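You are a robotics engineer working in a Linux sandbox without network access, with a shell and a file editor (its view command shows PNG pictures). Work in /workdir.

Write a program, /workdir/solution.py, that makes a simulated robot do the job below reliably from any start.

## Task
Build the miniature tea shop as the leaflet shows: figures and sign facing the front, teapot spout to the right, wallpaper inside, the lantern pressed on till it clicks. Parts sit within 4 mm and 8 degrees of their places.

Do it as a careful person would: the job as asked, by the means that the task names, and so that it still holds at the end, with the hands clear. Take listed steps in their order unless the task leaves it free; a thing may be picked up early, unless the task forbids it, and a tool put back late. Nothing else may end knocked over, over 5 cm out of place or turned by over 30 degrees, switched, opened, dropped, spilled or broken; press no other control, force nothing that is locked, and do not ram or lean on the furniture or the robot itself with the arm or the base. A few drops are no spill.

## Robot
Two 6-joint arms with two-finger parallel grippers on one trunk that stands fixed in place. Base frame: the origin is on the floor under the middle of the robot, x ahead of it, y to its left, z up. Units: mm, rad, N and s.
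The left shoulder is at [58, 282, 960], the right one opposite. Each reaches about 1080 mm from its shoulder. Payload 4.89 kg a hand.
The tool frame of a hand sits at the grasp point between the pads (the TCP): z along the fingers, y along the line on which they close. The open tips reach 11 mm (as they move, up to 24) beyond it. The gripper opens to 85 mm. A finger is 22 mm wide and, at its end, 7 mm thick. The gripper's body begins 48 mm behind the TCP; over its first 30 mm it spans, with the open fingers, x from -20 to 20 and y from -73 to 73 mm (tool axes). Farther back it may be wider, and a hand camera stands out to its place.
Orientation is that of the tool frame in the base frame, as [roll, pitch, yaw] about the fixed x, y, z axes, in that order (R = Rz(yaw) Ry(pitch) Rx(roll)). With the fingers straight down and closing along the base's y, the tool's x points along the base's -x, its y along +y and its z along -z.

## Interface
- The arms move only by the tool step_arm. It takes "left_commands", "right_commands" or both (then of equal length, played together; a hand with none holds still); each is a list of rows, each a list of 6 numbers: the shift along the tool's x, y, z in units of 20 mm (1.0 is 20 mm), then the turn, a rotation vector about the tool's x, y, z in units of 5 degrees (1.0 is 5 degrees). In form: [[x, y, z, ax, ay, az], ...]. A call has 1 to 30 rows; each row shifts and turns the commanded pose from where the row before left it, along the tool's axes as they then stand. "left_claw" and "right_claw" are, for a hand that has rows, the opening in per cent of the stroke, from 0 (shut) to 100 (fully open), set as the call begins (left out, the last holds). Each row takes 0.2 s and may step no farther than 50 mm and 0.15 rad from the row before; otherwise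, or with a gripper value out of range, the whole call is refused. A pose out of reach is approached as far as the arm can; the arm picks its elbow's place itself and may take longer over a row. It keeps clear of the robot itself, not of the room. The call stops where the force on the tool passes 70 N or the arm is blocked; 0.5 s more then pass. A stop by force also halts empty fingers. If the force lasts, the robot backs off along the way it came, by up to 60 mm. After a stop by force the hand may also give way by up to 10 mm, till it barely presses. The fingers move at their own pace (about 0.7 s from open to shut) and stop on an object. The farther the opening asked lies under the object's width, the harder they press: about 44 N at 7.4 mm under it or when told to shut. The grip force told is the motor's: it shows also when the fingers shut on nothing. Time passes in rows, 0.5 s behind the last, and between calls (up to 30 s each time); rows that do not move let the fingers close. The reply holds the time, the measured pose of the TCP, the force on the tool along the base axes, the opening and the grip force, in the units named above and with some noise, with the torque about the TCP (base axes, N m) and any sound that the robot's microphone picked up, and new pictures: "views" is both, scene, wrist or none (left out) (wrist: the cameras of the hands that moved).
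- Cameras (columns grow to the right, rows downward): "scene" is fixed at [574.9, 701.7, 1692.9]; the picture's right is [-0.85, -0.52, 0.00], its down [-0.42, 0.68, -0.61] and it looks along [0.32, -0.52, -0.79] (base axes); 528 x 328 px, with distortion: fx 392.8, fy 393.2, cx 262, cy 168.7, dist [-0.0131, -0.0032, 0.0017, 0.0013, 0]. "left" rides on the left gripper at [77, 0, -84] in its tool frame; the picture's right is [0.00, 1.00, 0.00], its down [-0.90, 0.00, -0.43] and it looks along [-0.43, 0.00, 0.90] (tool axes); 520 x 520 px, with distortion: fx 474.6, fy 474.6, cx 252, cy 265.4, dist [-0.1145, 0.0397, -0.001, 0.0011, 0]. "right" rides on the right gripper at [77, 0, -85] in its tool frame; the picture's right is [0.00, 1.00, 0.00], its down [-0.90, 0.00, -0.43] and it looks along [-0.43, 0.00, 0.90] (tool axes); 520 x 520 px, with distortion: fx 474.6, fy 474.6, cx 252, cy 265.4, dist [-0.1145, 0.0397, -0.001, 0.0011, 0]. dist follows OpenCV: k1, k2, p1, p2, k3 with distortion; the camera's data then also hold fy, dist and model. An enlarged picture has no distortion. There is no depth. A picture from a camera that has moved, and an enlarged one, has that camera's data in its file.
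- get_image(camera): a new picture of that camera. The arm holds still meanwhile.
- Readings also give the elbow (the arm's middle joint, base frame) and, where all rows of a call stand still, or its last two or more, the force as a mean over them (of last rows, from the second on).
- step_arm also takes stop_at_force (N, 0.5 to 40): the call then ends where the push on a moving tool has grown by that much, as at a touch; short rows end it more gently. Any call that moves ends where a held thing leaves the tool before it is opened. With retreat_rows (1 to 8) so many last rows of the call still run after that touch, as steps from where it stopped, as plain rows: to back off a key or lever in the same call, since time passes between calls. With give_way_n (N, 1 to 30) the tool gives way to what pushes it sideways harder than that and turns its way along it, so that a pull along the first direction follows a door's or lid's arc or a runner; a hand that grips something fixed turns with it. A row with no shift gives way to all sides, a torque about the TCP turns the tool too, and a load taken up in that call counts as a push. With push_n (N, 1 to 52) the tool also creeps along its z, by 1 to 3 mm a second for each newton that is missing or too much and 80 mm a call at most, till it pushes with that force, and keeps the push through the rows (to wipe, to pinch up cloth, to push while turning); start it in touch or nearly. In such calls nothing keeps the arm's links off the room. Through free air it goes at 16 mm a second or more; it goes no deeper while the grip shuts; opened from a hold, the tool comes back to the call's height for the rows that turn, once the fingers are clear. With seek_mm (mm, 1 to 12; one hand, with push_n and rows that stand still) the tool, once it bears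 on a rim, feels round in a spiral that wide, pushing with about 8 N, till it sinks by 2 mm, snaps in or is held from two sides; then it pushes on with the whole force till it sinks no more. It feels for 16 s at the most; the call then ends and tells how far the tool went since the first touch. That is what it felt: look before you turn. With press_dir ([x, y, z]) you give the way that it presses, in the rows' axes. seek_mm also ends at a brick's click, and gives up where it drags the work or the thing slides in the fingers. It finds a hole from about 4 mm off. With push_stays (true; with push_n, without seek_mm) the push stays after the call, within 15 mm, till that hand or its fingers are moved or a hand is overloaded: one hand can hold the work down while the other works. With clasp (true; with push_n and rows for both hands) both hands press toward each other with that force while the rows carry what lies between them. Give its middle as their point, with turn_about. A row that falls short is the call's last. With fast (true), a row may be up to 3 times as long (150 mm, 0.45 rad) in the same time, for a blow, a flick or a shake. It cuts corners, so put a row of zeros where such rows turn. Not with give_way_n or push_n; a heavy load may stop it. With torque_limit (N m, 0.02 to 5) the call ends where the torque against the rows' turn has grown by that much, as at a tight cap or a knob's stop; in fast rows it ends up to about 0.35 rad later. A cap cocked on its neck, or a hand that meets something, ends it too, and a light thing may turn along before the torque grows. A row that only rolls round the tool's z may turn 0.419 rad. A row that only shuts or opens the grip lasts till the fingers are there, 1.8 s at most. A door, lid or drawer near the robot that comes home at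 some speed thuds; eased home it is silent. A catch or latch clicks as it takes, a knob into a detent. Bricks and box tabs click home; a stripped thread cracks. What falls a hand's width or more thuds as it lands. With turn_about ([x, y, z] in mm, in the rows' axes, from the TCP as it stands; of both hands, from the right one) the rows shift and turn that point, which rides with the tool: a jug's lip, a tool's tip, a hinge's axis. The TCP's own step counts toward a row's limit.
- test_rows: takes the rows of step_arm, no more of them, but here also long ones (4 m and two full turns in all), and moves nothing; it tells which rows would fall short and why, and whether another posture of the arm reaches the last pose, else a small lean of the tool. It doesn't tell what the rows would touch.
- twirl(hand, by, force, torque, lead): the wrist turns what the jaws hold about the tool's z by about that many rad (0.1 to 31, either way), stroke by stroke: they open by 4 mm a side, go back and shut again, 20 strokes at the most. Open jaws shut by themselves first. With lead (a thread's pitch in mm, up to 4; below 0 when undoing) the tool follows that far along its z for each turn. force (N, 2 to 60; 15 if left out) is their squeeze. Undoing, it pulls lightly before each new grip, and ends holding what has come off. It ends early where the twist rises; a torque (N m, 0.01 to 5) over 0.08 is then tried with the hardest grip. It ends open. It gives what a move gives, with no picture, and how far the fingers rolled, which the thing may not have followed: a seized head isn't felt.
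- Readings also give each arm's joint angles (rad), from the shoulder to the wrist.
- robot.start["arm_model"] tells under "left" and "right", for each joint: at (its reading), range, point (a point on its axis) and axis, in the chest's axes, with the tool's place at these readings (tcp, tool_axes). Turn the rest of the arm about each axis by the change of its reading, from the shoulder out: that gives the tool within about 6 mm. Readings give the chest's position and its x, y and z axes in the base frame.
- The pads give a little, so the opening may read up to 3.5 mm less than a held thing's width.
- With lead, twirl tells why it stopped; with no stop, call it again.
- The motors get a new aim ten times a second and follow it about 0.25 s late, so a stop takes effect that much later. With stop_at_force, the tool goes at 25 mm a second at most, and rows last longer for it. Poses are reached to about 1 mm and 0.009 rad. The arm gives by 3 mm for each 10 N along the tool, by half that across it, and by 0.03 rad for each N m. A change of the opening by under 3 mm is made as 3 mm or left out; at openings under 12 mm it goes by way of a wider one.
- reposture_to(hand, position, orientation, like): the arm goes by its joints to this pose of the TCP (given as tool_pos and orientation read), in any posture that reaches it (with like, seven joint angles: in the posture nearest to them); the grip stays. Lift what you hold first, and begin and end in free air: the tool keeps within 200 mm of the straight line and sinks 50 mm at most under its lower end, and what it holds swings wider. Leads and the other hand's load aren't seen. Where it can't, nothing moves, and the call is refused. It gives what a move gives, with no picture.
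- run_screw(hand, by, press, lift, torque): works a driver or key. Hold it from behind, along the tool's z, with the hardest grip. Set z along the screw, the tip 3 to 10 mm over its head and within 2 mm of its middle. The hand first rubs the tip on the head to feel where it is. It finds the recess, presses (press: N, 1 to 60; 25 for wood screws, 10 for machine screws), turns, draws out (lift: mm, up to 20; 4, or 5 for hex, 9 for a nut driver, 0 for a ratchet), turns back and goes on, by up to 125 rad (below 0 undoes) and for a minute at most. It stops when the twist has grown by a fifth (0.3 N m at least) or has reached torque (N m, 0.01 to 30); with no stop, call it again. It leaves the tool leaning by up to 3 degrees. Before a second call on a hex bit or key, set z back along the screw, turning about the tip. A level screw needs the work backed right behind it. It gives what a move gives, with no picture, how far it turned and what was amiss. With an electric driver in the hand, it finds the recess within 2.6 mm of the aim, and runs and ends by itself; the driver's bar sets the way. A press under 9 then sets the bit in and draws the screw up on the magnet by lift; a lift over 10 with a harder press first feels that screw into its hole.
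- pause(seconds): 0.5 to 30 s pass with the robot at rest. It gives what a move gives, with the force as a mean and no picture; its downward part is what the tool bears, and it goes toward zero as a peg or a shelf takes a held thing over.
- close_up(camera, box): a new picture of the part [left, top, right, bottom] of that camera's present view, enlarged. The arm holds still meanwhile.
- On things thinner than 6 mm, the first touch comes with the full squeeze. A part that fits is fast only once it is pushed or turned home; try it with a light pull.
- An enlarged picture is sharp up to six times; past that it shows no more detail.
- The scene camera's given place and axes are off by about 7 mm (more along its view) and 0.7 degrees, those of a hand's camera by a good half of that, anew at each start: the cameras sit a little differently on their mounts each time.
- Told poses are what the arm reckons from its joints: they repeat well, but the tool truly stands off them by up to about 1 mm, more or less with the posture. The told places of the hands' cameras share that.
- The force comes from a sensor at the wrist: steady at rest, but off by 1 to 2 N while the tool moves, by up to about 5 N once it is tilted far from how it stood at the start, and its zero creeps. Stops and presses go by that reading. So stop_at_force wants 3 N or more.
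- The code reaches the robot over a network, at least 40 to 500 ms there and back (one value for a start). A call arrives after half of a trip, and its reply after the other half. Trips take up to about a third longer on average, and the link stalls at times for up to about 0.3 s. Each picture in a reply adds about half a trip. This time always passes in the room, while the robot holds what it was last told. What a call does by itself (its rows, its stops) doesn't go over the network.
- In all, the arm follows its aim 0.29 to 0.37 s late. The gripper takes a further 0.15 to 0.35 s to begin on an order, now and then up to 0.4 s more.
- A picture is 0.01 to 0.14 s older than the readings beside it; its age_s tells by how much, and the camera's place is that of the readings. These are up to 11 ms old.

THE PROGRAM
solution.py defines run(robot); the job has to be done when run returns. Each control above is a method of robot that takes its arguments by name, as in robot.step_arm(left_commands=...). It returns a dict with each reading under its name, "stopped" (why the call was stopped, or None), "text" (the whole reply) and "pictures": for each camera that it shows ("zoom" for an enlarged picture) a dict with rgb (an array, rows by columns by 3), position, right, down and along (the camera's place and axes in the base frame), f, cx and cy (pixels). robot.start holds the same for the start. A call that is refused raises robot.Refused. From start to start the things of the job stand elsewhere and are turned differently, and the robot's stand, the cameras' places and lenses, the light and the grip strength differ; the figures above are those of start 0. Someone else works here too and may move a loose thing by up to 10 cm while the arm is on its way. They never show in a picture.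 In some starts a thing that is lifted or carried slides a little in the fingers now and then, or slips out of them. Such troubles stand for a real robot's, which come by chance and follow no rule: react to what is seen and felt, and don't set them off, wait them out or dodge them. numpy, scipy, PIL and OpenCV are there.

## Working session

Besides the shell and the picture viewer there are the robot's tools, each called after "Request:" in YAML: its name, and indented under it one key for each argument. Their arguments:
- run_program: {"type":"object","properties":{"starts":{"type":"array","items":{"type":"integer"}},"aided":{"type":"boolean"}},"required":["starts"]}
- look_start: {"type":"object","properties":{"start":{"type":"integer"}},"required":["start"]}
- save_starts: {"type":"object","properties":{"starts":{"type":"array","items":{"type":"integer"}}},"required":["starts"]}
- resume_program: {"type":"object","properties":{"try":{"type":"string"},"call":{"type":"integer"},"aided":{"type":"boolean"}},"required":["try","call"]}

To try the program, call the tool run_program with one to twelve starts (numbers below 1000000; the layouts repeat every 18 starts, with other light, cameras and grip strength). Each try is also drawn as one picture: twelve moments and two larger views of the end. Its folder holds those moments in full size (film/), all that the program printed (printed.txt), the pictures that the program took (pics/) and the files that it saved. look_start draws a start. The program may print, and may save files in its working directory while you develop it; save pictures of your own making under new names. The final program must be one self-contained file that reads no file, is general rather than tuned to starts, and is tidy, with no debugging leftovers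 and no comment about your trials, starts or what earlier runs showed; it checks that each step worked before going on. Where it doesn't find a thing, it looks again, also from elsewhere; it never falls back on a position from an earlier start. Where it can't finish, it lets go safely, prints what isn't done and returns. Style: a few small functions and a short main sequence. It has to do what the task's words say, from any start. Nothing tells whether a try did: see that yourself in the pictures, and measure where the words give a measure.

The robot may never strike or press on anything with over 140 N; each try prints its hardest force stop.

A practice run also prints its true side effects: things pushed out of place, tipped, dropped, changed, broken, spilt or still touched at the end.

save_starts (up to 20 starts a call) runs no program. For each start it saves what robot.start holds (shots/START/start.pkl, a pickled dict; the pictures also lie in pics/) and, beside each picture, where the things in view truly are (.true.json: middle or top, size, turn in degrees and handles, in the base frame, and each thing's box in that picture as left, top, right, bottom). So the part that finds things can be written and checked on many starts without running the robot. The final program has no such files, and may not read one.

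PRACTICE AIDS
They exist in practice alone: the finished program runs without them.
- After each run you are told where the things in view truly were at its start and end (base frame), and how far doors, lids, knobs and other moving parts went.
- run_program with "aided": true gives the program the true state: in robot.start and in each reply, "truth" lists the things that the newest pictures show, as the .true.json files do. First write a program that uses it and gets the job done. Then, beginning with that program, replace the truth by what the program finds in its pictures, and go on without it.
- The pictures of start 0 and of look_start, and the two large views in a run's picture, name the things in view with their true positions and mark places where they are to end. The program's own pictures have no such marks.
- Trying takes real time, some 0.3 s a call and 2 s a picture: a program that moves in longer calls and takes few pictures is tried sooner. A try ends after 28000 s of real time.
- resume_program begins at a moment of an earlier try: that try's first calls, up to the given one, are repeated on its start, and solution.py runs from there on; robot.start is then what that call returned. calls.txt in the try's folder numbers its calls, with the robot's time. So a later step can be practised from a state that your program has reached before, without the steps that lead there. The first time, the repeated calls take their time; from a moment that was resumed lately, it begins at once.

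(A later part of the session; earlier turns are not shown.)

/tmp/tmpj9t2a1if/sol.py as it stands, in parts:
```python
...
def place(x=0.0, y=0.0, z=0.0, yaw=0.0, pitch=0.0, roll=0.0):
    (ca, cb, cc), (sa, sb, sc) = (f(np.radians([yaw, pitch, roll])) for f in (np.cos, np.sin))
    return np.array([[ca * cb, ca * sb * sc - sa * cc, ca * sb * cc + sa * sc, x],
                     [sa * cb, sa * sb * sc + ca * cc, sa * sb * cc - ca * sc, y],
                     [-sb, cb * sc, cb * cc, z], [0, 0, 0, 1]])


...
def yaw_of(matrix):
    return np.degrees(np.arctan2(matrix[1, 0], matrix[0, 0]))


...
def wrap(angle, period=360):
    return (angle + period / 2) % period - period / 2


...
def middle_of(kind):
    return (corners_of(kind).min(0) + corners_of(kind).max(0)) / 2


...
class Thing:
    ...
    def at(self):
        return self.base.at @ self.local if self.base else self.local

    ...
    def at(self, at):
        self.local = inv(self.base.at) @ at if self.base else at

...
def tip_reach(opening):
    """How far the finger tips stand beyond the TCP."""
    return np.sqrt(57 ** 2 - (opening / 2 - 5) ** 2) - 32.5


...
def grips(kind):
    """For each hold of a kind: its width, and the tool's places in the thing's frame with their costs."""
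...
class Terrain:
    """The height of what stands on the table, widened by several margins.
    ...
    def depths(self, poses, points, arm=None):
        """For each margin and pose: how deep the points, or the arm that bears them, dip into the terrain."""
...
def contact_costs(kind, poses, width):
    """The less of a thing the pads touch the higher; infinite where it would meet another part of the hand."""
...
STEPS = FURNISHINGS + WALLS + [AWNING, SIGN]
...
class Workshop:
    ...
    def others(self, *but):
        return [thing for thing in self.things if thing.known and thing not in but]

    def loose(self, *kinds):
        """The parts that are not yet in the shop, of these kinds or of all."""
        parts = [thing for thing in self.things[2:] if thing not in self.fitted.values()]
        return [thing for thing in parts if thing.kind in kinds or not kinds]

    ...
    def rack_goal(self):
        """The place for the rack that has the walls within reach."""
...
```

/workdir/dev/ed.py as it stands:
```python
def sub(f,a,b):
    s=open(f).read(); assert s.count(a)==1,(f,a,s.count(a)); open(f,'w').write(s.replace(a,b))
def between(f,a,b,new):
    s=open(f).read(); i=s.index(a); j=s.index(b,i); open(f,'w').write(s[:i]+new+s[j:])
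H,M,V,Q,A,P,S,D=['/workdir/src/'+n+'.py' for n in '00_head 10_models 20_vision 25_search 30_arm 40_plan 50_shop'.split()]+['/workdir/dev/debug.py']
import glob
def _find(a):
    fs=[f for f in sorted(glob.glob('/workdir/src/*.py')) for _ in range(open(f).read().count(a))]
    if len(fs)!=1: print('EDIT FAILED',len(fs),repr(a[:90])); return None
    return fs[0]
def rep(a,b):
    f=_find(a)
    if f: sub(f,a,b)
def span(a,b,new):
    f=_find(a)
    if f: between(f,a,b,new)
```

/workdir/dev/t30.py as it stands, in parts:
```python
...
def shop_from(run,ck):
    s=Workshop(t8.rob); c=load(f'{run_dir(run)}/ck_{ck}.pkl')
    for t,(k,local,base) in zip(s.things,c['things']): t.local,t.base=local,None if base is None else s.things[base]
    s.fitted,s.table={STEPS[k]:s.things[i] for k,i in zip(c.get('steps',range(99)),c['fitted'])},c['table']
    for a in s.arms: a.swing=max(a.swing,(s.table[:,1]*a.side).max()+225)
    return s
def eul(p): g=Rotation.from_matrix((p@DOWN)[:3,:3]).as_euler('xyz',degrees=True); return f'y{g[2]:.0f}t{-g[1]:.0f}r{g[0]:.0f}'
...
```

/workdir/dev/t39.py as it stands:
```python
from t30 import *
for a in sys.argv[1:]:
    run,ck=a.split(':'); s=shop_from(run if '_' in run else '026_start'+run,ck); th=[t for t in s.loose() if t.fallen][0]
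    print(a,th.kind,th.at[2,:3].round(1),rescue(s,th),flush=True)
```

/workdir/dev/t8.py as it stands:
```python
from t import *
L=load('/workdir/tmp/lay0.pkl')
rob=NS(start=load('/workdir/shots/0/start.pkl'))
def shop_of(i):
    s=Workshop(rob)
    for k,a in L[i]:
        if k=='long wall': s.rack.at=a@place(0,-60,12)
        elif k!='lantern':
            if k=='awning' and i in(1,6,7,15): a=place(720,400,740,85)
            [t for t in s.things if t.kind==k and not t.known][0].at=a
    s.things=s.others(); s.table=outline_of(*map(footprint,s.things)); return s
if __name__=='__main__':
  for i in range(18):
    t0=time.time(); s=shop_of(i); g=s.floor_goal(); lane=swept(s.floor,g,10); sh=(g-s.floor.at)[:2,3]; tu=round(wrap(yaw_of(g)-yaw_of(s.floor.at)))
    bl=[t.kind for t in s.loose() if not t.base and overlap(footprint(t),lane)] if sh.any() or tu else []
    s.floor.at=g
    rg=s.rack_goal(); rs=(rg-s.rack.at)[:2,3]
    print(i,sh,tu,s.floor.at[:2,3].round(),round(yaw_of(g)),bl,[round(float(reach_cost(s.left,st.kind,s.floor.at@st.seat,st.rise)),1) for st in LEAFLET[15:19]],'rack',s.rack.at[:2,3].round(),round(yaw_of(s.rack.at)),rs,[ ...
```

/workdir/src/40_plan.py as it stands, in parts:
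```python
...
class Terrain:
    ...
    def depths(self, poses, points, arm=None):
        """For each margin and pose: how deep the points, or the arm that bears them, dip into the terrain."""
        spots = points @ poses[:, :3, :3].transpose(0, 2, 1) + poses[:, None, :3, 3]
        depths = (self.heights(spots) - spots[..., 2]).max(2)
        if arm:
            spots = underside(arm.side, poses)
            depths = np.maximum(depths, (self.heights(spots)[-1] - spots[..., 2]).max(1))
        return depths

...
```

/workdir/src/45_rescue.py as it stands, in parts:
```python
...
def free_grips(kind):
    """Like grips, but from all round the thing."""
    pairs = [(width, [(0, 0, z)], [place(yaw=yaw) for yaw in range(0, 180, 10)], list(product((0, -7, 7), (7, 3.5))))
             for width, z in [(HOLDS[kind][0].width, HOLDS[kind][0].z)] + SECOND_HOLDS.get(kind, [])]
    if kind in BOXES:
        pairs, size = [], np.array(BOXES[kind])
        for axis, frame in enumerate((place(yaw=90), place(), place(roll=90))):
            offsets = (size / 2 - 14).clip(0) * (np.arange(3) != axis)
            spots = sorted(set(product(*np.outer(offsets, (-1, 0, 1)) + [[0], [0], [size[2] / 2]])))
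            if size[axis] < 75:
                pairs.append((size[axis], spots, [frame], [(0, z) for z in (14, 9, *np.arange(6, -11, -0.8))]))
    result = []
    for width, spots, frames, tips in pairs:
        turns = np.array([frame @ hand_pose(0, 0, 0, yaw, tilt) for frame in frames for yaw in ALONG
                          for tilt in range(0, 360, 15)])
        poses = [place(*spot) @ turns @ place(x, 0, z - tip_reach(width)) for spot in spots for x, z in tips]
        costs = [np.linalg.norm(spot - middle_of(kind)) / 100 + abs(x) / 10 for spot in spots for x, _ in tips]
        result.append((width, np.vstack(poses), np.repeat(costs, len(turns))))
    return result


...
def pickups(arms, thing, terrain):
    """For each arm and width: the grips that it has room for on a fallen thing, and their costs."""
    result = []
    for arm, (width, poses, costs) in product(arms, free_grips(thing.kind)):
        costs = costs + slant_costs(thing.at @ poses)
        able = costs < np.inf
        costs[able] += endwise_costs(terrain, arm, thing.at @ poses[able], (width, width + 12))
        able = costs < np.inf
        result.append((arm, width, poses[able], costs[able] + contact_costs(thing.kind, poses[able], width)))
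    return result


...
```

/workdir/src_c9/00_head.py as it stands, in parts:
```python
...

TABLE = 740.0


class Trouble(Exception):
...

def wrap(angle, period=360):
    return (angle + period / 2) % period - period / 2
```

```bash
cd /workdir; cat src/25_search.py src/27_hunt.py
```

```text
def colour_share(sights, pieces, at):
    """The share of a model's visible pixels that have about the expected colour."""
    agreement = [np.zeros(1)]
    for view, others in sights:
        own = outlines(view, pieces, at)
        labels, tones = paint(own + others)
        mine = (labels >= 0) & (labels < len(own)) & view.shown
        expected = tones[labels[mine]]
        play = 0.12 + 0.4 * np.linalg.norm(expected - TONES['table'], axis=1)
        agreement.append(np.exp(-((view.raw_tones[mine] - view.eye.cast - expected) ** 2).sum(1) / play ** 2))
    return np.concatenate(agreement).mean()


@dataclass
class Fit:
    """Where a model fits, how well (0 to 1), and on how many edge points."""
    at: np.ndarray
    merit: float
    count: int


def fit_upright(sights, thing, at, play=10.0):
    """Fits a thing that may have been shifted and turned, but neither raised nor tilted."""
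    turn = 0 if SYMMETRY[thing.kind] == 0 else 1.5 * play
    at, share, count = fit(sights, thing.pieces, at, (play, play, 0, 0, 0, turn), upright(at, at[2, 3]))
    colours = 0.5 if thing.fallen else colour_share(sights, thing.pieces, at)  # they differ with the light on a face
    return Fit(at, share * colours * min(count / 25, 1), count)


def table_map(sights, colours, height):
    """The table from above at this height: positive where the colours show, negative where the table does."""
    grid = np.array([[CELL, 0, AREA[0][0]], [0, CELL, AREA[1][0]], [0, 0, TABLE + height], [0, 0, 1]])
    size = tuple(int((high - low) / CELL) for low, high in AREA)
    total = 0
    for view, others in sights:
        tones = view.raw_tones - view.eye.cast
        width = np.clip(0.6 * np.linalg.norm(TONES[colours[0]] - TONES['table']), 0.1, 0.3)
        likeness = [np.exp(-((tones - TONES[name]) ** 2).sum(2) / width ** 2) for name in ('table', *colours)]
        clear = cv2.erode((view.shown & (paint(others)[0] < 0)).astype(np.float32), np.ones((15, 15)))
        lens = np.array([[view.f, 0, SIDE / 2], [0, view.f, SIDE / 2], [0, 0, 1]])
        total += cv2.warpPerspective(np.dstack([(np.max(likeness[1:], 0) - likeness[0]) * clear, clear]),
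                                     lens @ inv(view.camera)[:3] @ grid, size,
                                     flags=cv2.INTER_LINEAR | cv2.WARP_INVERSE_MAP)
    return total[..., 0] / np.maximum(total[..., 1], 1)


def candidates(sights, kind, count):
    """The likeliest places of a kind of thing, by the colour and the outline of its top."""
    colours, height, *half = TOPS[kind]
    evidence = table_map(sights, colours, height)
    rim = 6 + half[0] / 15
    span = int((np.hypot(half[0], half[-1]) + rim) / CELL) + 2
    x, y = np.meshgrid(*[np.arange(-span, span + 1) * CELL] * 2)
    yaws, scores = np.arange(0, 180, 250 / half[0]) if len(half) == 2 else [0], []
    for yaw in yaws:
        c, s = np.cos(np.radians(yaw)), np.sin(np.radians(yaw))
        outside = (np.maximum(abs(c * x + s * y) - half[0], abs(c * y - s * x) - half[1]) if len(half) == 2
                   else np.hypot(x, y) - half[0])
        inner, outer = outside < 0, (outside >= 0) & (outside < rim)
        scores.append(cv2.filter2D(evidence, -1, inner / inner.sum() - 0.7 * outer / outer.sum(),
                                   borderType=cv2.BORDER_CONSTANT))
    best, which, places = np.max(scores, 0), np.argmax(scores, 0), []
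    for _ in range(count):
        row, column = np.unravel_index(best.argmax(), best.shape)
        places.append(place(AREA[0][0] + column * CELL, AREA[1][0] + row * CELL, TABLE - FOOT.get(kind, 0),
                            yaws[which[row, column]]))
        cv2.circle(best, (int(column), int(row)), int(max(half[-1] / 2, 25) / CELL), -9, -1)
    return places


def best_of(fits):
    return max(fits, key=lambda found: found.merit * found.count)


def shelves_first(sights, at):
    """The dresser's place, turned if need be so that its front is the side with the many-coloured cups."""
    vote = 0
    for (view, others), side in product(sights, (1, -1)):
        spots = apply(at, list(product(range(-20, 21, 2), [-12 * side], range(30, 67, 2))))
        own, pixels, toward = outlines(view, MODELS['dresser'], at), view.pixels(spots), view.camera[:3, 3] - spots[0]
        shown = np.isin(paint(own + others)[0][pixels], range(len(own))) & view.shown[pixels]
        facing = -side * at[:3, 1] @ toward / np.linalg.norm(toward)
        if facing > 0.15 and shown.mean() > 0.4:
            hues = view.raw_tones[pixels][shown, :2]
            odd = np.mean(np.linalg.norm(hues - np.median(hues, 0), axis=1) > 0.2)
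            vote += side * facing * shown.mean() * np.sign(odd - 0.05)
    return at @ place(yaw=180 * (vote < 0))


def fit_any_way_round(sights, thing, *places):
    """The best fit at these places, over the ways in which the thing may be turned."""
    if thing.kind == 'dresser':
        found = best_of(fit_upright(sights, thing, at @ place(shift)) for at, shift in product(places, (0, -12, 12)))
        return fit_upright(sights, thing, shelves_first(sights, found.at))
    oblong = len(TOPS[thing.kind]) == 4
    turns = [0] if SYMMETRY[thing.kind] < 360 else range(0, 360, 180 if oblong else 30)
    back = 60 if thing.kind == 'full rack' else 0  # a full rack is spotted by its long wall
    return best_of(fit_upright(sights, thing, at @ place(yaw=turn) @ place(shift, -back))
                   for at, turn, shift in product(places, turns, (0, -12, 12) if oblong else (0,)))


def detect(views, sought, known):
    """Seeks things on the table among the known ones, and gives each that it finds its place."""
    sights, fits, kinds = sights_of(views, known), [], [thing.kind for thing in sought]
    for kind in sorted(set(kinds)):
        for at in candidates(sights, kind, 2 + kinds.count(kind)):
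            fits.append((kind, fit_any_way_round(sights, Thing(kind), at)))
    for kind, found in sorted(fits, key=lambda entry: -entry[1].merit):
        taken = any(np.linalg.norm((thing.at - found.at)[:2, 3]) < 20 for thing in known + sought if thing.known)
        waiting = [thing for thing in sought if thing.kind == kind and not thing.known]
        if found.merit > CONVINCING and waiting and not taken:
            waiting[0].at = found.at


def spot_floor(views):
    """The floor's place in the one view that shows it best, since the views may still disagree; or None."""
    found = best_of(fit_any_way_round([sight], Thing('floor'), *candidates([sight], 'floor', 2))
                    for sight in sights_of(views, []))
    return found.at if found.merit > CONVINCING else None


def learn_cast(eye, views):
    """The table fills most of these views, and its colour is known."""
    eye.cast = np.median(np.vstack([view.raw_tones[view.shown][::7] for view in views]), 0) - TONES['table']


def learn_mount(eye, views, floor, offsets=(0,)):
    """Finds how the camera sits from views of the chequered floor, which may show off by the offsets.

    Returns the floor's place.
    """
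    pieces, matched = MODELS['floor'], []
    starts = [floor @ place(x, y) for x, y in product(offsets, repeat=2)]
    for view in views:
        sights = sights_of([view], [])
        at, share, _ = max((fit(sights, pieces, start, (8, 8, 5, 1, 1, 2)) for start in starts), key=lambda f: f[2])
        if share > 0.6:
            matched.append((view, match_edges(view, pieces, at, sights[0][1], 2)))
    if len(matched) < 3:
        raise Trouble('the floor does not show well enough to check the camera')

    def errors(values):
        at = floor @ place(*values[6:8], 0, values[8])
        return np.concatenate([misses(view, m, at, view.told @ twist(values[:6])) for view, m in matched]
                              + [values[:6] / (1, 1, 1, 0.2, 0.2, 0.2)])

    values = least_squares(errors, least_squares(errors, np.zeros(9)).x, loss='soft_l1', f_scale=0.4).x
    eye.mount = twist(values[:6])
    return floor @ place(*values[6:8], 0, values[8])


# ---------------------------------------------------------------- finding what has fallen

@lru_cache(None)
def skin(kind, count):
    """Points spread over a model's surface, their normals, the names of their colours, and the area of each."""
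    hulls = [(piece.colour, ConvexHull(piece.points)) for piece in MODELS[kind] if not piece.normal]
    corners = np.vstack([hull.points[hull.simplices] for _, hull in hulls])
    areas = np.cumsum(np.linalg.norm(np.cross(*(corners[:, 1:] - corners[:, :1]).transpose(1, 0, 2)), axis=1))
    chosen = np.searchsorted(areas, (np.arange(count) + 0.5) * areas[-1] / count)
    points = np.einsum('nk,nkc->nc', np.random.default_rng(0).dirichlet((1, 1, 1), count), corners[chosen])
    normals = np.vstack([hull.equations[:, :3] for _, hull in hulls])[chosen]
    colours = np.array([colour for colour, hull in hulls for _ in hull.simplices], object)[chosen]
    for piece in (piece for piece in MODELS[kind] if piece.normal):
        inside = (points > piece.points.min(0) - 0.6) & (points < piece.points.max(0) + 0.6)
        colours[inside.all(1) & (normals @ piece.normal > 0.9)] = piece.colour
    return points, normals, colours, areas[-1] / count / 2


def novelty(view, known, colours, area):
    """For each colour a picture: positive where it shows unexpectedly, negative where bare ground shows."""
    def likeness(tones, hue, shade):
        return np.exp(-(((smooth - tones) / (hue, hue, shade)) ** 2).sum(2))

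    smooth = cv2.medianBlur(view.raw_tones, 5)
    labels, tones = paint(scenery(view, known))
    ground = paint(outlines(view, patch('table', (600, 1060), area[1] + (-50, 50), (TABLE,), None), place()))[0] >= 0
    wanted, expected = view.shown & (ground | (labels >= 0)), tones[labels]
    for same in [wanted & (expected[..., 2] == value) for value in np.unique(expected[wanted, 2])]:
        expected[same] = np.median(smooth[same], 0)
    odd = cv2.morphologyEx(1 - likeness(expected, 0.045, 0.5), cv2.MORPH_OPEN, np.ones((5, 5)))
    bare = paint(scenery(view, [thing for thing in known if thing.kind not in FOOT]))[0] < 0
    return wanted * np.array([odd * likeness(TONES[colour] + view.eye.cast, 0.25, 0.5) * (0.4 + 0.6 * bare)
                              - 1.5 * (1 - odd) * bare for colour in colours])


def likely_places(views, kind, known, area):
    """Places in an area, turned any way, at which a kind of thing would explain what is new in the views."""
    random, middle, terrain = np.random.default_rng(0), middle_of(kind), Terrain(known)
    points, normals, colours, _ = skin(kind, 130)
    names, layer = np.unique(colours, return_inverse=True)
    maps, points = [novelty(view, known, names, area) for view in views], points - middle

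    def scores(turns, centres):
        spots, facing = (np.float32(v @ turns.as_matrix().transpose(0, 2, 1)) for v in (points, normals))
        centres[:, 2] = np.maximum(centres[:, 2], TABLE - spots[..., 2].min(1))
        spots += centres[:, None]
        total = -((terrain.heights(spots)[0] - spots[..., 2]) / 12).clip(0, 1).sum(1)
        for view, evidence in zip(views, maps):
            toward = view.camera[:3, 3] - centres
            weights = (facing @ np.float32(toward / np.linalg.norm(toward, axis=1)[:, None])[..., None])[..., 0]
            total += (evidence[(layer, *view.pixels(spots))] * weights.clip(0)).sum(1)
        return total

    turns = Rotation.random(30000, random)
    centres = random.uniform(*np.vstack([area, (TABLE, TABLE + 160)]).T, (400000, 3))
    shown = sum(evidence.max(0)[view.pixels(centres)] for view, evidence in zip(views, maps))
    centres = centres[np.argsort(-shown)[np.geomspace(100, len(centres), len(turns)).astype(int) - 100]]
    best = np.argsort(-scores(turns, centres))
    for spread in np.geomspace(25, 1.5, 14):
        top = np.abs(turns[best].as_matrix()[:, 2]).argmax(1)
        best = np.concatenate([best[top == axis][:int(6 + 4 * spread)] for axis in range(3)])
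        changes = random.normal(0, spread, (len(best), 40, 6)) * random.uniform(0.2, 1, (len(best), 40, 1))
        changes[:, 0] = 0
        parents, changes = np.repeat(best, 40), changes.reshape(-1, 6)
        turns = Rotation.from_rotvec(1.5 * changes[:, 3:], degrees=True) * turns[parents]
        centres = centres[parents] + changes[:, :3]
        merits = scores(turns, centres).reshape(-1, 40)
        best = (merits.argmax(1) + 40 * np.arange(len(merits)))[np.argsort(-merits.max(1))]
    return [twist(np.r_[centres[i], turns[i].as_rotvec(degrees=True)]) @ place(*-middle) for i in best]


def fit_fallen(views, kind, known, area, *guesses):
    """The best fit in an area, or at a guess, for a thing that may lie or lean in any way."""
    def fit_freely(at, play):
        turn = 0 if SYMMETRY[kind] == 0 else play
        at, share, count = fit(sights, posed(kind, at), at, (play,) * 5 + (turn,), at @ middle)
        spots = apply(at, skin(kind, 130)[0])
        buried = np.mean(terrain.heights(spots)[0] - spots[:, 2] > 3)
        return Fit(at, 0.5 * share * min(count / 25, 1) * np.clip(1.7 - 2 * buried, 0, 1), count)

    sights, terrain, middle, starts = sights_of(views, known), Terrain(known), place(*middle_of(kind)), []
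    for at in (*guesses, *likely_places(views, kind, known, area)):
        for flip in (place(), place(yaw=180), place(pitch=180), place(roll=180)):
            start = at @ middle @ flip
            if len(starts) < 40 and all(np.linalg.norm(untwist(inv(other) @ start)) > 10 for other in starts):
                starts.append(start)
    best = best_of(fit_freely(start @ inv(middle), 8) for start in starts)
    rolls = [place(roll=roll) for roll in range(0, 360, 45)]
    for nudge in rolls + [twist(six) for six in np.random.default_rng(0).normal(0, 3, (16, 6))]:
        best = best_of([best, fit_freely(best.at @ middle @ nudge @ inv(middle), 4)])
    return best
```

```bash
cd /workdir/dev; cat >> t39.py <<'E'
import resource; print('peak MB',resource.getrusage(resource.RUSAGE_SELF).ru_maxrss//1024)
E
python t39.py 029_start150:r235 029_start161:r232 2>&1 | tail -5
```

```text
029_start150:r235 counter [0.  1.  0.1] rw31 c2.8 y-56t30r5>y90t-60 up[1 0 0] | lw30 c2.7 y180t-60>y-90t30 up[0 0 1] 109s
029_start161:r232 counter [0.  1.  0.1] lw31 c3.0 y9t30r-6>y180t-60 up[-1  0  0] | rw30 c2.7 y90t-60>y0t30 up[0 0 1] 67s
peak MB 1280
```

```bash
cd /workdir/dev; cat > /tmp/e.py <<'E'
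from ed import *
rep('''def wrap(angle, period=360):
    return (angle + period / 2) % period - period / 2
''','''def wrap(angle, period=360):
    return (angle + period / 2) % period - period / 2


def batches(poses):
    return np.array_split(poses, len(poses) // BATCH + 1)
''')
rep('''TABLE = 740.0
''','''TABLE = 740.0
BATCH = 50  # how many poses are judged at a time
''')
rep('''        spots = points @ poses[:, :3, :3].transpose(0, 2, 1) + poses[:, None, :3, 3]
''','''        if len(poses) > BATCH:
            return np.hstack([self.depths(batch, points, arm) for batch in batches(poses)])
        spots = points @ poses[:, :3, :3].transpose(0, 2, 1) + poses[:, None, :3, 3]
''')
rep('''        poses = [place(*spot) @ turns @ place(x, 0, z - tip_reach(width)) for spot in spots for x, z in tips]
        costs = [np.linalg.norm(spot - middle_of(kind)) / 100 + abs(x) / 10 for spot in spots for x, _ in tips]
        result.append((width, np.vstack(poses), np.repeat(costs, len(turns))))
''','''        poses = np.vstack([place(*spot) @ turns @ place(x, 0, z - tip_reach(width)) for spot in spots for x, z in tips])
        costs = [np.linalg.norm(spot - middle_of(kind)) / 100 + abs(x) / 10 for spot in spots for x, _ in tips]
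        costs = np.repeat(costs, len(turns)) + np.hstack([contact_costs(kind, few, width) for few in batches(poses)])
        result.append((width, poses[costs < np.inf], costs[costs < np.inf]))
''')
rep('''        able = costs < np.inf
        result.append((arm, width, poses[able], costs[able] + contact_costs(thing.kind, poses[able], width)))
''','''        result.append((arm, width, poses[costs < np.inf], costs[costs < np.inf]))
''')
E
PYTHONPATH=. python /tmp/e.py; python t39.py 029_start150:r235 029_start161:r232 2>&1 | tail -5
```

```text
029_start150:r235 counter [0.  1.  0.1] rw31 c2.8 y-56t30r5>y90t-60 up[1 0 0] | lw30 c2.7 y180t-60>y-90t30 up[0 0 1] 35s
029_start161:r232 counter [0.  1.  0.1] lw31 c3.0 y9t30r-6>y180t-60 up[-1  0  0] | rw30 c2.7 y90t-60>y0t30 up[0 0 1] 19s
peak MB 152
```

```bash
cd /workdir/dev; python sum.py 029_start156 029_start158 | awk '/==|INJECTED DROP/{p=1} /INJECTED plan/{p=0} p' | grep -v "fallen?" | cut -c1-170 | head -90
```

```text
== 029_start156
short wall: [599|1516] INJECTED DROP short wall (911.2,171.9,1017.4,-79.3)
short wall: [603|1522] !! TROUBLE the left hand was stopped on its way (injected drop)
short wall: [604|1527] take_stock
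short wall: [636|1640] hunted short wall(907.3,283.9,761.3,-86.8) None fallen
short wall: [636|1640] rescue left w68 c1.2 y3t15r0>y-9t15r0 (957.1,459.6,750,-99.1) up [0 0 1] R
short wall: [681|1787] hunted short wall(957.4,459.8,750,-99.4) rack
slide rack: [690|1832] !! TROUBLE there is no grip that brings the short wall to its seat
slide rack: [691|1842] take_stock
slide rack: [715|1921] !! TROUBLE there is no grip that brings the short wall to its seat
slide rack: [716|1931] take_stock
slide rack: [740|2009] !! TROUBLE there is no grip that brings the short wall to its seat
slide rack: [741|2020] take_stock
slide rack: [765|2097] !! TROUBLE there is no grip that brings the short wall to its seat
slide rack: [766|2108] end; real 2670
== 029_start158
short wall: [619|1657] INJECTED DROP short wall (787,104.5,997,31.2)
short wall: [623|1663] !! TROUBLE the left hand was stopped on its way (injected drop)
short wall: [624|1669] take_stock
short wall: [657|1790] hunted short wall(927.5,206,743.2,87.9) None fallen
short wall: [657|1790] rescue left w68 c1.5 y-2t16r0>y-0t15r-0 (642,325,744,90) up [0 1 0]
short wall: [695|1914] hunted short wall(642.3,325.9,743.4,89.8) None fallen
short wall: [695|1914] rescue left w68 c4.8 y-0t-30r0>y9t60r0 (945.7,475.4,750,99.1) up [0 0 1] R
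short wall: [721|2012] seek [0.6, 0.3, -0.8]~ left {'push_n': 10, 'seek_
short wall: [721|2012] lowered short wall False [ 0.1 -0.8 11.4 -0.3 -0.2 0.1]
short wall: [733|2057] seek [0.7, 0.3, -1]~ left {'push_n': 10, 'seek_
short wall: [733|2057] lowered short wall False [ 0.2 -0.9 11.1 -0.3 -0.1 -0.8]
short wall: [748|2106] seek [0.2, -0.5, -1.1]~ left {'push_n': 10, 'seek_
short wall: [748|2106] lowered short wall False [-0.8 -0.1 11.2 -0.8 0 -0.1]
short wall: [763|2155] seek [0.6, -0.1, -1]~ left {'push_n': 10, 'seek_
short wall: [763|2155] lowered short wall False [-0.2 -0.8 11.1 -0.5 -0.1 -0.6]
short wall: [772|2178] inspect rack [ 0.2 -0.2 0.3 0 0 -0 ] 0.99 aside [-0.2 2 1.1 1.3 0.1 0.1] [0.82, 0.85] [0.54, 0.46] true None
short wall: [775|2200] seek [0.7, -0.1, -0.9]~ left {'push_n': 10, 'seek_
short wall: [775|2200] lowered short wall False [-0.3 -0.6 11.3 -0.4 -0.3 -0.7]
short wall: [786|2230] take_stock
short wall: [819|2346] hunted short wall(642.9,326,743.3,90) None fallen
short wall: [819|2346] rescue left w68 c4.8 y0t-30r0>y9t60r-0 (945.8,475.3,750,99.1) up [0 0 1] R
short wall: [843|2442] seek [0, -0.7, -1]~ left {'push_n': 10, 'seek_
short wall: [843|2442] lowered short wall False [-0.9 -0.7 11.5 -0.3 -0.1 0.1]
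short wall: [852|2465] inspect rack [-0.1 0 0.3 0 0 0 ] 0.99 aside [ 0.4 2.3 0.4 2.6 -0.2 0.1] [0.82, 0.85] [0.58, 0.48] true None
short wall: [855|2487] seek [0.6, -0.2, -1]~ left {'push_n': 10, 'seek_
short wall: [855|2487] lowered short wall False [-0.8 -0.7 11.1 -0.6 -0.1 -0.6]
short wall: [864|2510] inspect rack [ 0 -0.3 0.3 0 0 0 ] 0.98 aside [ 0.6 3.6 0.7 2.7 -0.1 0.2] [0.79, 0.85] [0.55, 0.48] true None
short wall: [870|2536] seek [0.7, -0.3, -0.9]~ left {'push_n': 10, 'seek_
short wall: [870|2536] lowered short wall False [-0.6 -0.6 10.6 -0.1 -0.3 0.1]
short wall: [879|2559] inspect rack [-0.2 -0.5 0.3 0 0 0 ] 1.00 aside [0 2.1 1 1 0 0.1] [0.81, 0.83] [0.51, 0.43] true None
short wall: [885|2584] seek [0.4, -0.2, -1]~ left {'push_n': 10, 'seek_
short wall: [885|2584] lowered short wall False [-0.3 -0.6 11 -0.3 -0.2 -0.8]
short wall: [895|2609] inspect rack [ 0 0 0.4 0 0 -0 ] 0.99 aside [-0.1 3.3 1.1 2.6 -0.1 -0 ] [0.8, 0.8] [0.52, 0.44] true None
short wall: [898|2630] seek [0, -0.7, -1.2]~ left {'push_n': 10, 'seek_
short wall: [898|2630] lowered short wall False [-0.6 -1.1 11 -0.9 -0.2 0.4]
short wall: [911|2663] take_stock
short wall: [943|2774] hunted short wall(644.1,324.7,743.6,90.4) None fallen
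short wall: [943|2774] rescue left w68 c4.8 y0t-30r0>y9t60r0 (945.9,475.2,750,99.1) up [0 0 1] R
short wall: [968|2871] seek [0.4, 0.2, -0.9]~ left {'push_n': 10, 'seek_
short wall: [968|2871] lowered short wall False [-0.5 -0.2 11.5 -0.7 -0 -0.8]
short wall: [983|2920] seek [-0.5, -0.5, -1]~ left {'push_n': 10, 'seek_
short wall: [983|2920] lowered short wall False [-0.6 -0 11.4 -1 -0 0.5]
short wall: [992|2943] inspect rack [ 0.3 -0.4 0.3 0 0 0 ] 0.98 aside [ 0.3 2.3 0.7 1.3 -0.1 0.1] [0.82, 0.84] [0.54, 0.49] true None
short wall: [998|2968] seek [0.3, -0.6, -0.9]~ left {'push_n': 10, 'seek_
short wall: [998|2968] lowered short wall False [-0.6 -0.7 11.3 -0.8 -0 -0.7]
short wall: [1007|2992] inspect rack [ 0.1 0.1 0.5 0.1 0 -0 ] 0.98 aside [-0 3.7 2.5 -0.1 0 0.1] [0.82, 0.82] [0.54, 0.48] true None
short wall: [1010|3013] seek [0.4, -0.4, -1.1]~ left {'push_n': 10, 'seek_
short wall: [1010|3013] lowered short wall False [-0.9 -0.8 12.2 -0.7 -0 -0.4]
short wall: [1020|3038] inspect rack [0 0 0.3 0 0 0 ] 0.98 aside [-0 2.5 0.6 1.5 -0 0.1] [0.77, 0.84] [0.55, 0.48] true None
short wall: [1026|3054] seek [3.1, 0.6, -12.4] it sank and bears again, or
short wall: [1047|3124] hunted short wall(945.9,473.2,750.6,99.1) rack
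slide rack: [1056|3171] !! TROUBLE there is no grip that brings the short wall to its seat
slide rack: [1057|3181] take_stock
slide rack: [1080|3258] !! TROUBLE there is no grip that brings the short wall to its seat
slide rack: [1081|3268] end; real 4060
```

```bash
cd /workdir/dev; cat > q.py <<'E'
from t30 import *
for run in ('029_start156','029_start158'):
    cks=sorted(glob.glob(f'/workdir/runs/{run}/ck_1[5-9].pkl')); s=shop_from(run,cks[-1].split('_')[-1][:-4])
    step=[x for x in STEPS if x not in s.fitted][0]; th=s.loose(step.kind)[0]
    f=lambda a:np.r_[a[:3,3],yaw_of(a)]
    print(run,STEPS.index(step),'floor',f(s.floor.at),'rack',f(s.rack.at),'wall',f(th.at),'seat',f(s.floor.at@step.seat),[f(t.at) for t in s.loose()], 'goal',f(s.rack_goal()))
    before,after=Terrain(s.others()),Terrain(s.others(th))
    for width,poses,costs in grips(th.kind)[:1]:
        print([eul(p) for p in poses])
        print(before.costs(s.left,th.at@poses,(width+12,)))
        print(after.costs(s.left,s.floor.at@step.seat@poses,(width,width+8),step.rise))
E
python q.py
```

```text
029_start156 16 floor [ 789.73   52.85  762.   -161.76] rack [888.04 409.8  762.   -99.16] wall [956.66 459.6  750.   -99.46] seat [922.55  52.39 748.   -71.76] [array([676.84, 347.37, 740.  ,  89.58]), array([956.66, 459.6 , 750.  , -99.46]), array([877.15, 340.97, 750.  , -98.99]), array([828.79, 419.36, 750.  , -99.08])] goal [888.04 409.8  762.   -99.16]
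['y0t0r0', 'y0t12r0', 'y0t-12r0', 'y0t20r0', 'y0t-20r0', 'y0t28r0', 'y0t-28r0', 'y0t35r0', 'y0t-35r0', 'y0t-38r0', 'y0t42r0', 'y0t-42r0', 'y180t0r0', 'y180t12r0', 'y180t-12r0', 'y180t20r0', 'y180t-20r0', 'y180t28r0', 'y180t-28r0', 'y180t35r0', 'y180t-35r0', 'y180t-38r0', 'y180t42r0', 'y180t-42r0']
[ inf  inf 0.4   inf 0.23  inf 0.07  inf 0.   0.    inf 0.    inf 0.4   inf 0.23  inf 0.07  inf 0.    inf  inf 0.    inf]
[ inf  inf  inf 0.49  inf 0.    inf 0.    inf  inf 0.    inf  inf  inf  inf  inf 0.49  inf 0.    inf 0.   0.    inf 0.  ]
029_start158 16 floor [760.07  97.15 762.    97.15] rack [896.13 406.55 762.   -80.88] wall [947.43 474.84 750.6   99.08] seat [ 734.08  -33.1   748.   -172.85] [array([753.36, 530.62, 740.  ,  77.42]), array([947.43, 474.84, 750.6 ,  99.08]), array([907.43, 337.53, 750.  , -80.48]), array([836.97, 395.35, 750.  , -81.78])] goal [896.13 406.55 762.   -80.88]
['y0t0r0', 'y0t12r0', 'y0t-12r0', 'y0t20r0', 'y0t-20r0', 'y0t28r0', 'y0t-28r0', 'y0t35r0', 'y0t-35r0', 'y0t-38r0', 'y0t42r0', 'y0t-42r0', 'y180t0r0', 'y180t12r0', 'y180t-12r0', 'y180t20r0', 'y180t-20r0', 'y180t28r0', 'y180t-28r0', 'y180t35r0', 'y180t-35r0', 'y180t-38r0', 'y180t42r0', 'y180t-42r0']
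[inf inf inf inf inf inf inf inf inf inf inf inf inf inf inf inf inf inf inf inf inf inf inf inf]
[0.   0.   0.   4.37 0.    inf 0.    inf 0.   0.    inf 0.   0.   0.   0.   0.   4.37 0.    inf 0.    inf  inf 0.    inf]
```

```bash
cd /workdir/dev; grep -n "class Thing" -A48 ../src/10_models.py; grep -n "RACKED\b\|RACK_SLOT =\|^SUNK\|^FOOT\|^PLAUS\|^CONV\|TRACED\|^AREA" ../src/10_models.py ../src/2*.py | head -12; python sum.py 029_start152 029_start147 | awk '/==|INJECTED DROP/{p=1} /INJECTED plan/{p=0} p' | cut -c1-170 | head -60
```

```text
224:class Thing:
225-    """local is its place in the room, or on the base that it stands in.
226-
227-    While that is not known it is None, and clue may tell at which place the thing was lost.
228-    """
229-    kind: str
230-    local: np.ndarray = None
231-    base: 'Thing' = None
232-    clue: np.ndarray = None
233-
234-    @property
235-    def known(self):
236-        return self.local is not None and (not self.base or self.base.known)
237-
238-    @property
239-    def at(self):
240-        return self.base.at @ self.local if self.base else self.local
241-
242-    @at.setter
243-    def at(self, at):
244-        self.local = inv(self.base.at) @ at if self.base else at
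245-
246-    @property
247-    def pieces(self):
248-        if self.base and self.kind in SUNK:
249-            return SUNK[self.kind]
250-        return posed(self.kind, self.at) if self.known else MODELS[self.kind]
251-
252-    @property
253-    def middle(self):
254-        return apply(self.at, middle_of(self.kind))
255-
256-    @property
257-    def fallen(self):
258-        """Whether it is known to be anywhere but in a base or upright on the table."""
259-        standing = (0, 0, 1, TABLE - FOOT.get(self.kind, 0))
260-        return self.known and not self.base and not np.allclose(self.at[2], standing, atol=0.01)
261-
262-    def lose(self, clue=None):
263-        self.local, self.base, self.clue = None, None, clue
264-
265-
../src/10_models.py:179:RACK_SLOT = 12.0  # how deep the walls and the sign stand in the rack
../src/10_models.py:180:RACKED = [('long wall', 0, 60), ('short wall', -70, 0), ('short wall', 70, 0), ('sign', 0, -60)]
../src/10_models.py:181:SUNK = {kind: [Piece(p.colour, np.maximum(p.points, (-np.inf, -np.inf, RACK_SLOT)), p.normal) for p in MODELS[kind]]
../src/10_models.py:182:        for kind, _, _ in RACKED}
../src/10_models.py:184:                                        for kind, x, y in RACKED for p in SUNK[kind]]
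../src/10_models.py:185:FOOT = {'floor': -22, 'rack': -22, 'full rack': -22}  # where the origin is not at the foot
../src/20_vision.py:4:AREA, CELL = ((560, 1180), (-700, 760)), 3.0  # the part of the table that is searched, and the search grid
../src/20_vision.py:5:CONVINCING, TRACED, PLAUSIBLE = 0.25, 0.21, 0.14  # the least merit to find a thing, a fallen one, to confirm it
== 029_start152
dresser: [160|454] INJECTED DROP dresser (803.7,124.1,912.6,-2)
dresser: [164|460] !! TROUBLE the right hand was stopped on its way (injected drop)
dresser: [166|468] take_stock
dresser: [189|548] fallen? dresser m0.41 n573 [838.7 64.1 787.9] up [10 -0 -0] lean 90 true [-0.7 -0.1 0.1 25.8 90 ] 4 16s
dresser: [198|588] fallen? dresser m0.41 n1487 [838.4 63.9 787.5] up [10 -0 -0] lean 90 true [ -0.4 0.1 0.5 -17 90 ] 8 47s
dresser: [198|588] hunted dresser(809.1,42,787.5,26) None fallen
dresser: [198|588] rescue left w24 c8.7 y-143t15r-0>y90t-75r0 (785,275,740,90) up [0 0 1]
dresser: [201|626] MOVED dresser(809.1,42,787.5,26) [ -0.4 0.1 0.5 -17 90 ]
cake: [322|918] inspect floor [-0.3 -0.5 0.1 0.2 0.1 0 ] 0.95 SLID [-0.1 -0.6 -1.9 -0.2 0.3 -0 ] [0.7] true [ 0.8 -0.2 -1.5 0 0 ]
cake: [331|932] refit cake(752.3,40,793,62.4) m0.18 d[ 1 -0.3 0 ]
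press_lantern lantern: [581|1483] {'push_n': 25} heard: snap
press_lantern lantern: [591|1512] take_stock
long wall: [636|1649] {'left_claw': 28.352941176470587} heard: thud
long wall: [637|1651] INJECTED DROP long wall (826.7,79.7,1021.5,91.9)
long wall: [641|1656] !! TROUBLE the left hand was stopped on its way (injected drop)
long wall: [642|1662] take_stock
long wall: [666|1740] fallen? long wall m0.46 n2327 [855.3 112.2 813.8] up [-0.9 0.1 10 ] lean 5 true [-0.3 -0.2 0.2 -0.3 5 ] 4 35s
long wall: [675|1784] fallen? long wall m0.45 n4299 [855.3 112.2 813.8] up [-0.9 0.1 10 ] lean 5 true [-0.3 -0.2 0.2 -0.3 5 ] 8 62s
long wall: [675|1784] hunted long wall(855.7,117.7,751,-88.7) None fallen
long wall: [675|1784] rescue left w8 c0.9 y-89t-5r0>y-94t0r0 (938.5,376.4,750,-94) up [0 0 1] R
long wall: [678|1822] refit long wall(855.6,111.2,751,-88.7) m0.50 d[ 6.5 -0.3 -0 ]
long wall: [678|1822] !! TROUBLE the long wall is not where it was
long wall: [680|1830] take_stock
long wall: [703|1906] fallen? long wall m0.44 n2224 [855.4 112 813.6] up [-0.9 0.1 10 ] lean 5 true [-0.4 -0 0.4 -0.3 5 ] 4 31s
long wall: [712|1950] fallen? long wall m0.44 n4205 [855.4 112.1 813.7] up [-0.9 0.1 10 ] lean 5 true [-0.4 -0.1 0.3 -0.3 5 ] 8 31s
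long wall: [712|1950] hunted long wall(855.8,117.5,751,-88.7) None fallen
long wall: [712|1950] rescue left w8 c0.9 y-89t-5r0>y-94t0r0 (938.4,376.4,750,-94.1) up [0 0 1] R
long wall: [715|1991] refit long wall(856,111,751,-88.7) m0.50 d[ 6.5 0 -0 ]
long wall: [715|1991] !! TROUBLE the long wall is not where it was
long wall: [717|1998] take_stock
long wall: [740|2074] fallen? long wall m0.44 n2233 [855.3 112.1 813.9] up [-0.9 0.1 10 ] lean 5 true [-0.3 -0.1 0.1 -0.3 5 ] 4 18s
long wall: [749|2117] fallen? long wall m0.45 n4225 [855.4 112.2 814 ] up [-0.9 0.1 10 ] lean 5 true [-0.4 -0.2 -0 -0.3 5 ] 8 35s
long wall: [749|2117] hunted long wall(855.8,117.6,751.3,-88.7) None fallen
long wall: [749|2117] rescue left w8 c0.9 y-89t-5r0>y-94t0r0 (938.4,376.3,750,-94) up [0 0 1] R
long wall: [752|2157] refit long wall(855.7,111,751.3,-88.7) m0.50 d[ 6.6 -0.2 0 ]
long wall: [752|2157] !! TROUBLE the long wall is not where it was
long wall: [754|2165] take_stock
long wall: [777|2242] fallen? long wall m0.44 n2218 [855.4 112.1 814 ] up [-0.9 0.1 10 ] lean 5 true [-0.4 -0.1 0 -0.3 5 ] 4 23s
long wall: [786|2284] fallen? long wall m0.44 n4201 [855.4 112.2 813.9] up [-0.9 0.1 10 ] lean 5 true [-0.4 -0.2 0.1 -0.3 5 ] 8 47s
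long wall: [786|2284] hunted long wall(855.7,117.7,751.1,-88.7) None fallen
long wall: [786|2284] rescue left w8 c0.9 y-89t-5r0>y-94t0r0 (938.4,376.3,750,-94) up [0 0 1] R
long wall: [789|2324] refit long wall(856,110.6,751.1,-88.7) m0.50 d[ 7 0.1 -0 ]
long wall: [789|2324] !! TROUBLE the long wall is not where it was
long wall: [791|2332] end; real 2947
== 029_start147
short wall: [644|1622] INJECTED DROP short wall (866.4,401.2,1027.3,133.3)
short wall: [648|1628] !! TROUBLE the left hand was stopped on its way (injected drop)
short wall: [649|1633] take_stock
short wall: [672|1707] fallen? short wall m0.32 n688 [869.2 464.2 829.8] up [ 0 -0 10] lean 0 true None 4 34s
short wall: [681|1747] fallen? short wall m0.31 n1394 [869.1 464.4 829.8] up [-0 -0 10] lean 0 true None 8 45s
short wall: [681|1747] hunted short wall(869,464.4,761.8,-66.6) None fallen
short wall: [681|1747] rescue left w8 c0.8 y-67t-0r-0>y-92t0r0 (932.5,532.7,750,-92.4) up [0 0 1] R
short wall: [717|1852] fallen? short wall m0.37 n654 [932 533.5 817.7] up [-0 -0 10] lean 0 true None 4 24s
short wall: [726|1890] fallen? short wall m0.35 n1460 [932.1 533.4 817.8] up [ 0 -0 10] lean 0 true None 8 28s
short wall: [726|1890] hunted short wall(932.1,533.4,750,-92.8) rack
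short wall: [778|2043] {'left_claw': 28.11764705882353} heard: thud
short wall: [779|2044] INJECTED DROP short wall (862.9,284,1025.1,60.6)
short wall: [783|2050] !! TROUBLE the left hand was stopped on its way (injected drop)
short wall: [784|2055] take_stock
```

```bash
cd /workdir/dev; grep -n "checked\|TROUBLE\|check_shop\|hunted\|INJECTED" ../runs/029_start147/log.txt | sed 's/  */ /g' | cut -c1-120 | awk '/checked/{split($0,a," "); printf "%s ", $0 ~ /m0\.[01]/ ? substr($0,index($0,"checked")+8) : "."; next} {print "\n"$0}' | grep -v '^$' | head -70
```

```text
1:[0|0] INJECTED plan {'short wall': [0.38, 0.24], 'awning': [0.99]}
47:[81|254] !! TROUBLE the fingers did not close on the floor
. . . . . . . . . . . . . plant pot m0.18 [-1. -0.1 -0. ] 4 . 
436:[644|1622] INJECTED DROP short wall (866.4,401.2,1027.3,133.3)
437:[648|1628] !! TROUBLE the left hand was stopped on its way (injected drop)
459:[681|1747] hunted short wall(869.0,464.4,761.8,-66.6) None fallen
484:[726|1890] hunted short wall(932.1,533.4,750.0,-92.8) rack 
. . . . . . . . . . . . . plant pot m0.16 [-0.9 0. -0. ] 4 . . 
535:[779|2044] INJECTED DROP short wall (862.9,284.0,1025.1,60.6)
536:[783|2050] !! TROUBLE the left hand was stopped on its way (injected drop)
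558:[816|2164] hunted short wall(859.3,379.8,765.8,-103.8) None fallen
588:[870|2347] hunted short wall(932.4,533.9,750.0,87.8) rack 
. . . . . . . . . . . . . plant pot m0.16 [-0.9 0. 0. ] 4 . . . 
653:[954|2580] INJECTED DROP awning (875.8,130.9,932.5,88.9)
654:[958|2586] !! TROUBLE the left hand was stopped on its way (injected drop)
676:[991|2709] hunted awning(875.4,131.1,874.0,88.4) floor 
. . . . . . . cat m0.06 [ 0.2 -0.1 2.7] 4 dresser m0.06 [ 0.3 0. -1.2] 4 . stool m0.18 [0.1 0.5 0. ] 4 . . plant pot m0.14 [-1. 0. 0.] 4 . short wall m0.16 [-0. -0.2 -0.5] 4 . . 
715:[1024|2845] hunted catNone None 
723:[1033|2884] hunted dresserNone None 
732:[1042|2932] hunted catNone None 
746:[1061|3016] hunted dresserNone None 
763:[1095|3172] !! TROUBLE not found: cat, dresser
781:[1120|3276] hunted catNone None 
790:[1129|3324] hunted dresserNone None 
807:[1162|3474] !! TROUBLE not found: cat, dresser
825:[1187|3575] hunted catNone None 
839:[1205|3655] hunted dresserNone None 
856:[1239|3816] !! TROUBLE not found: cat, dresser
```

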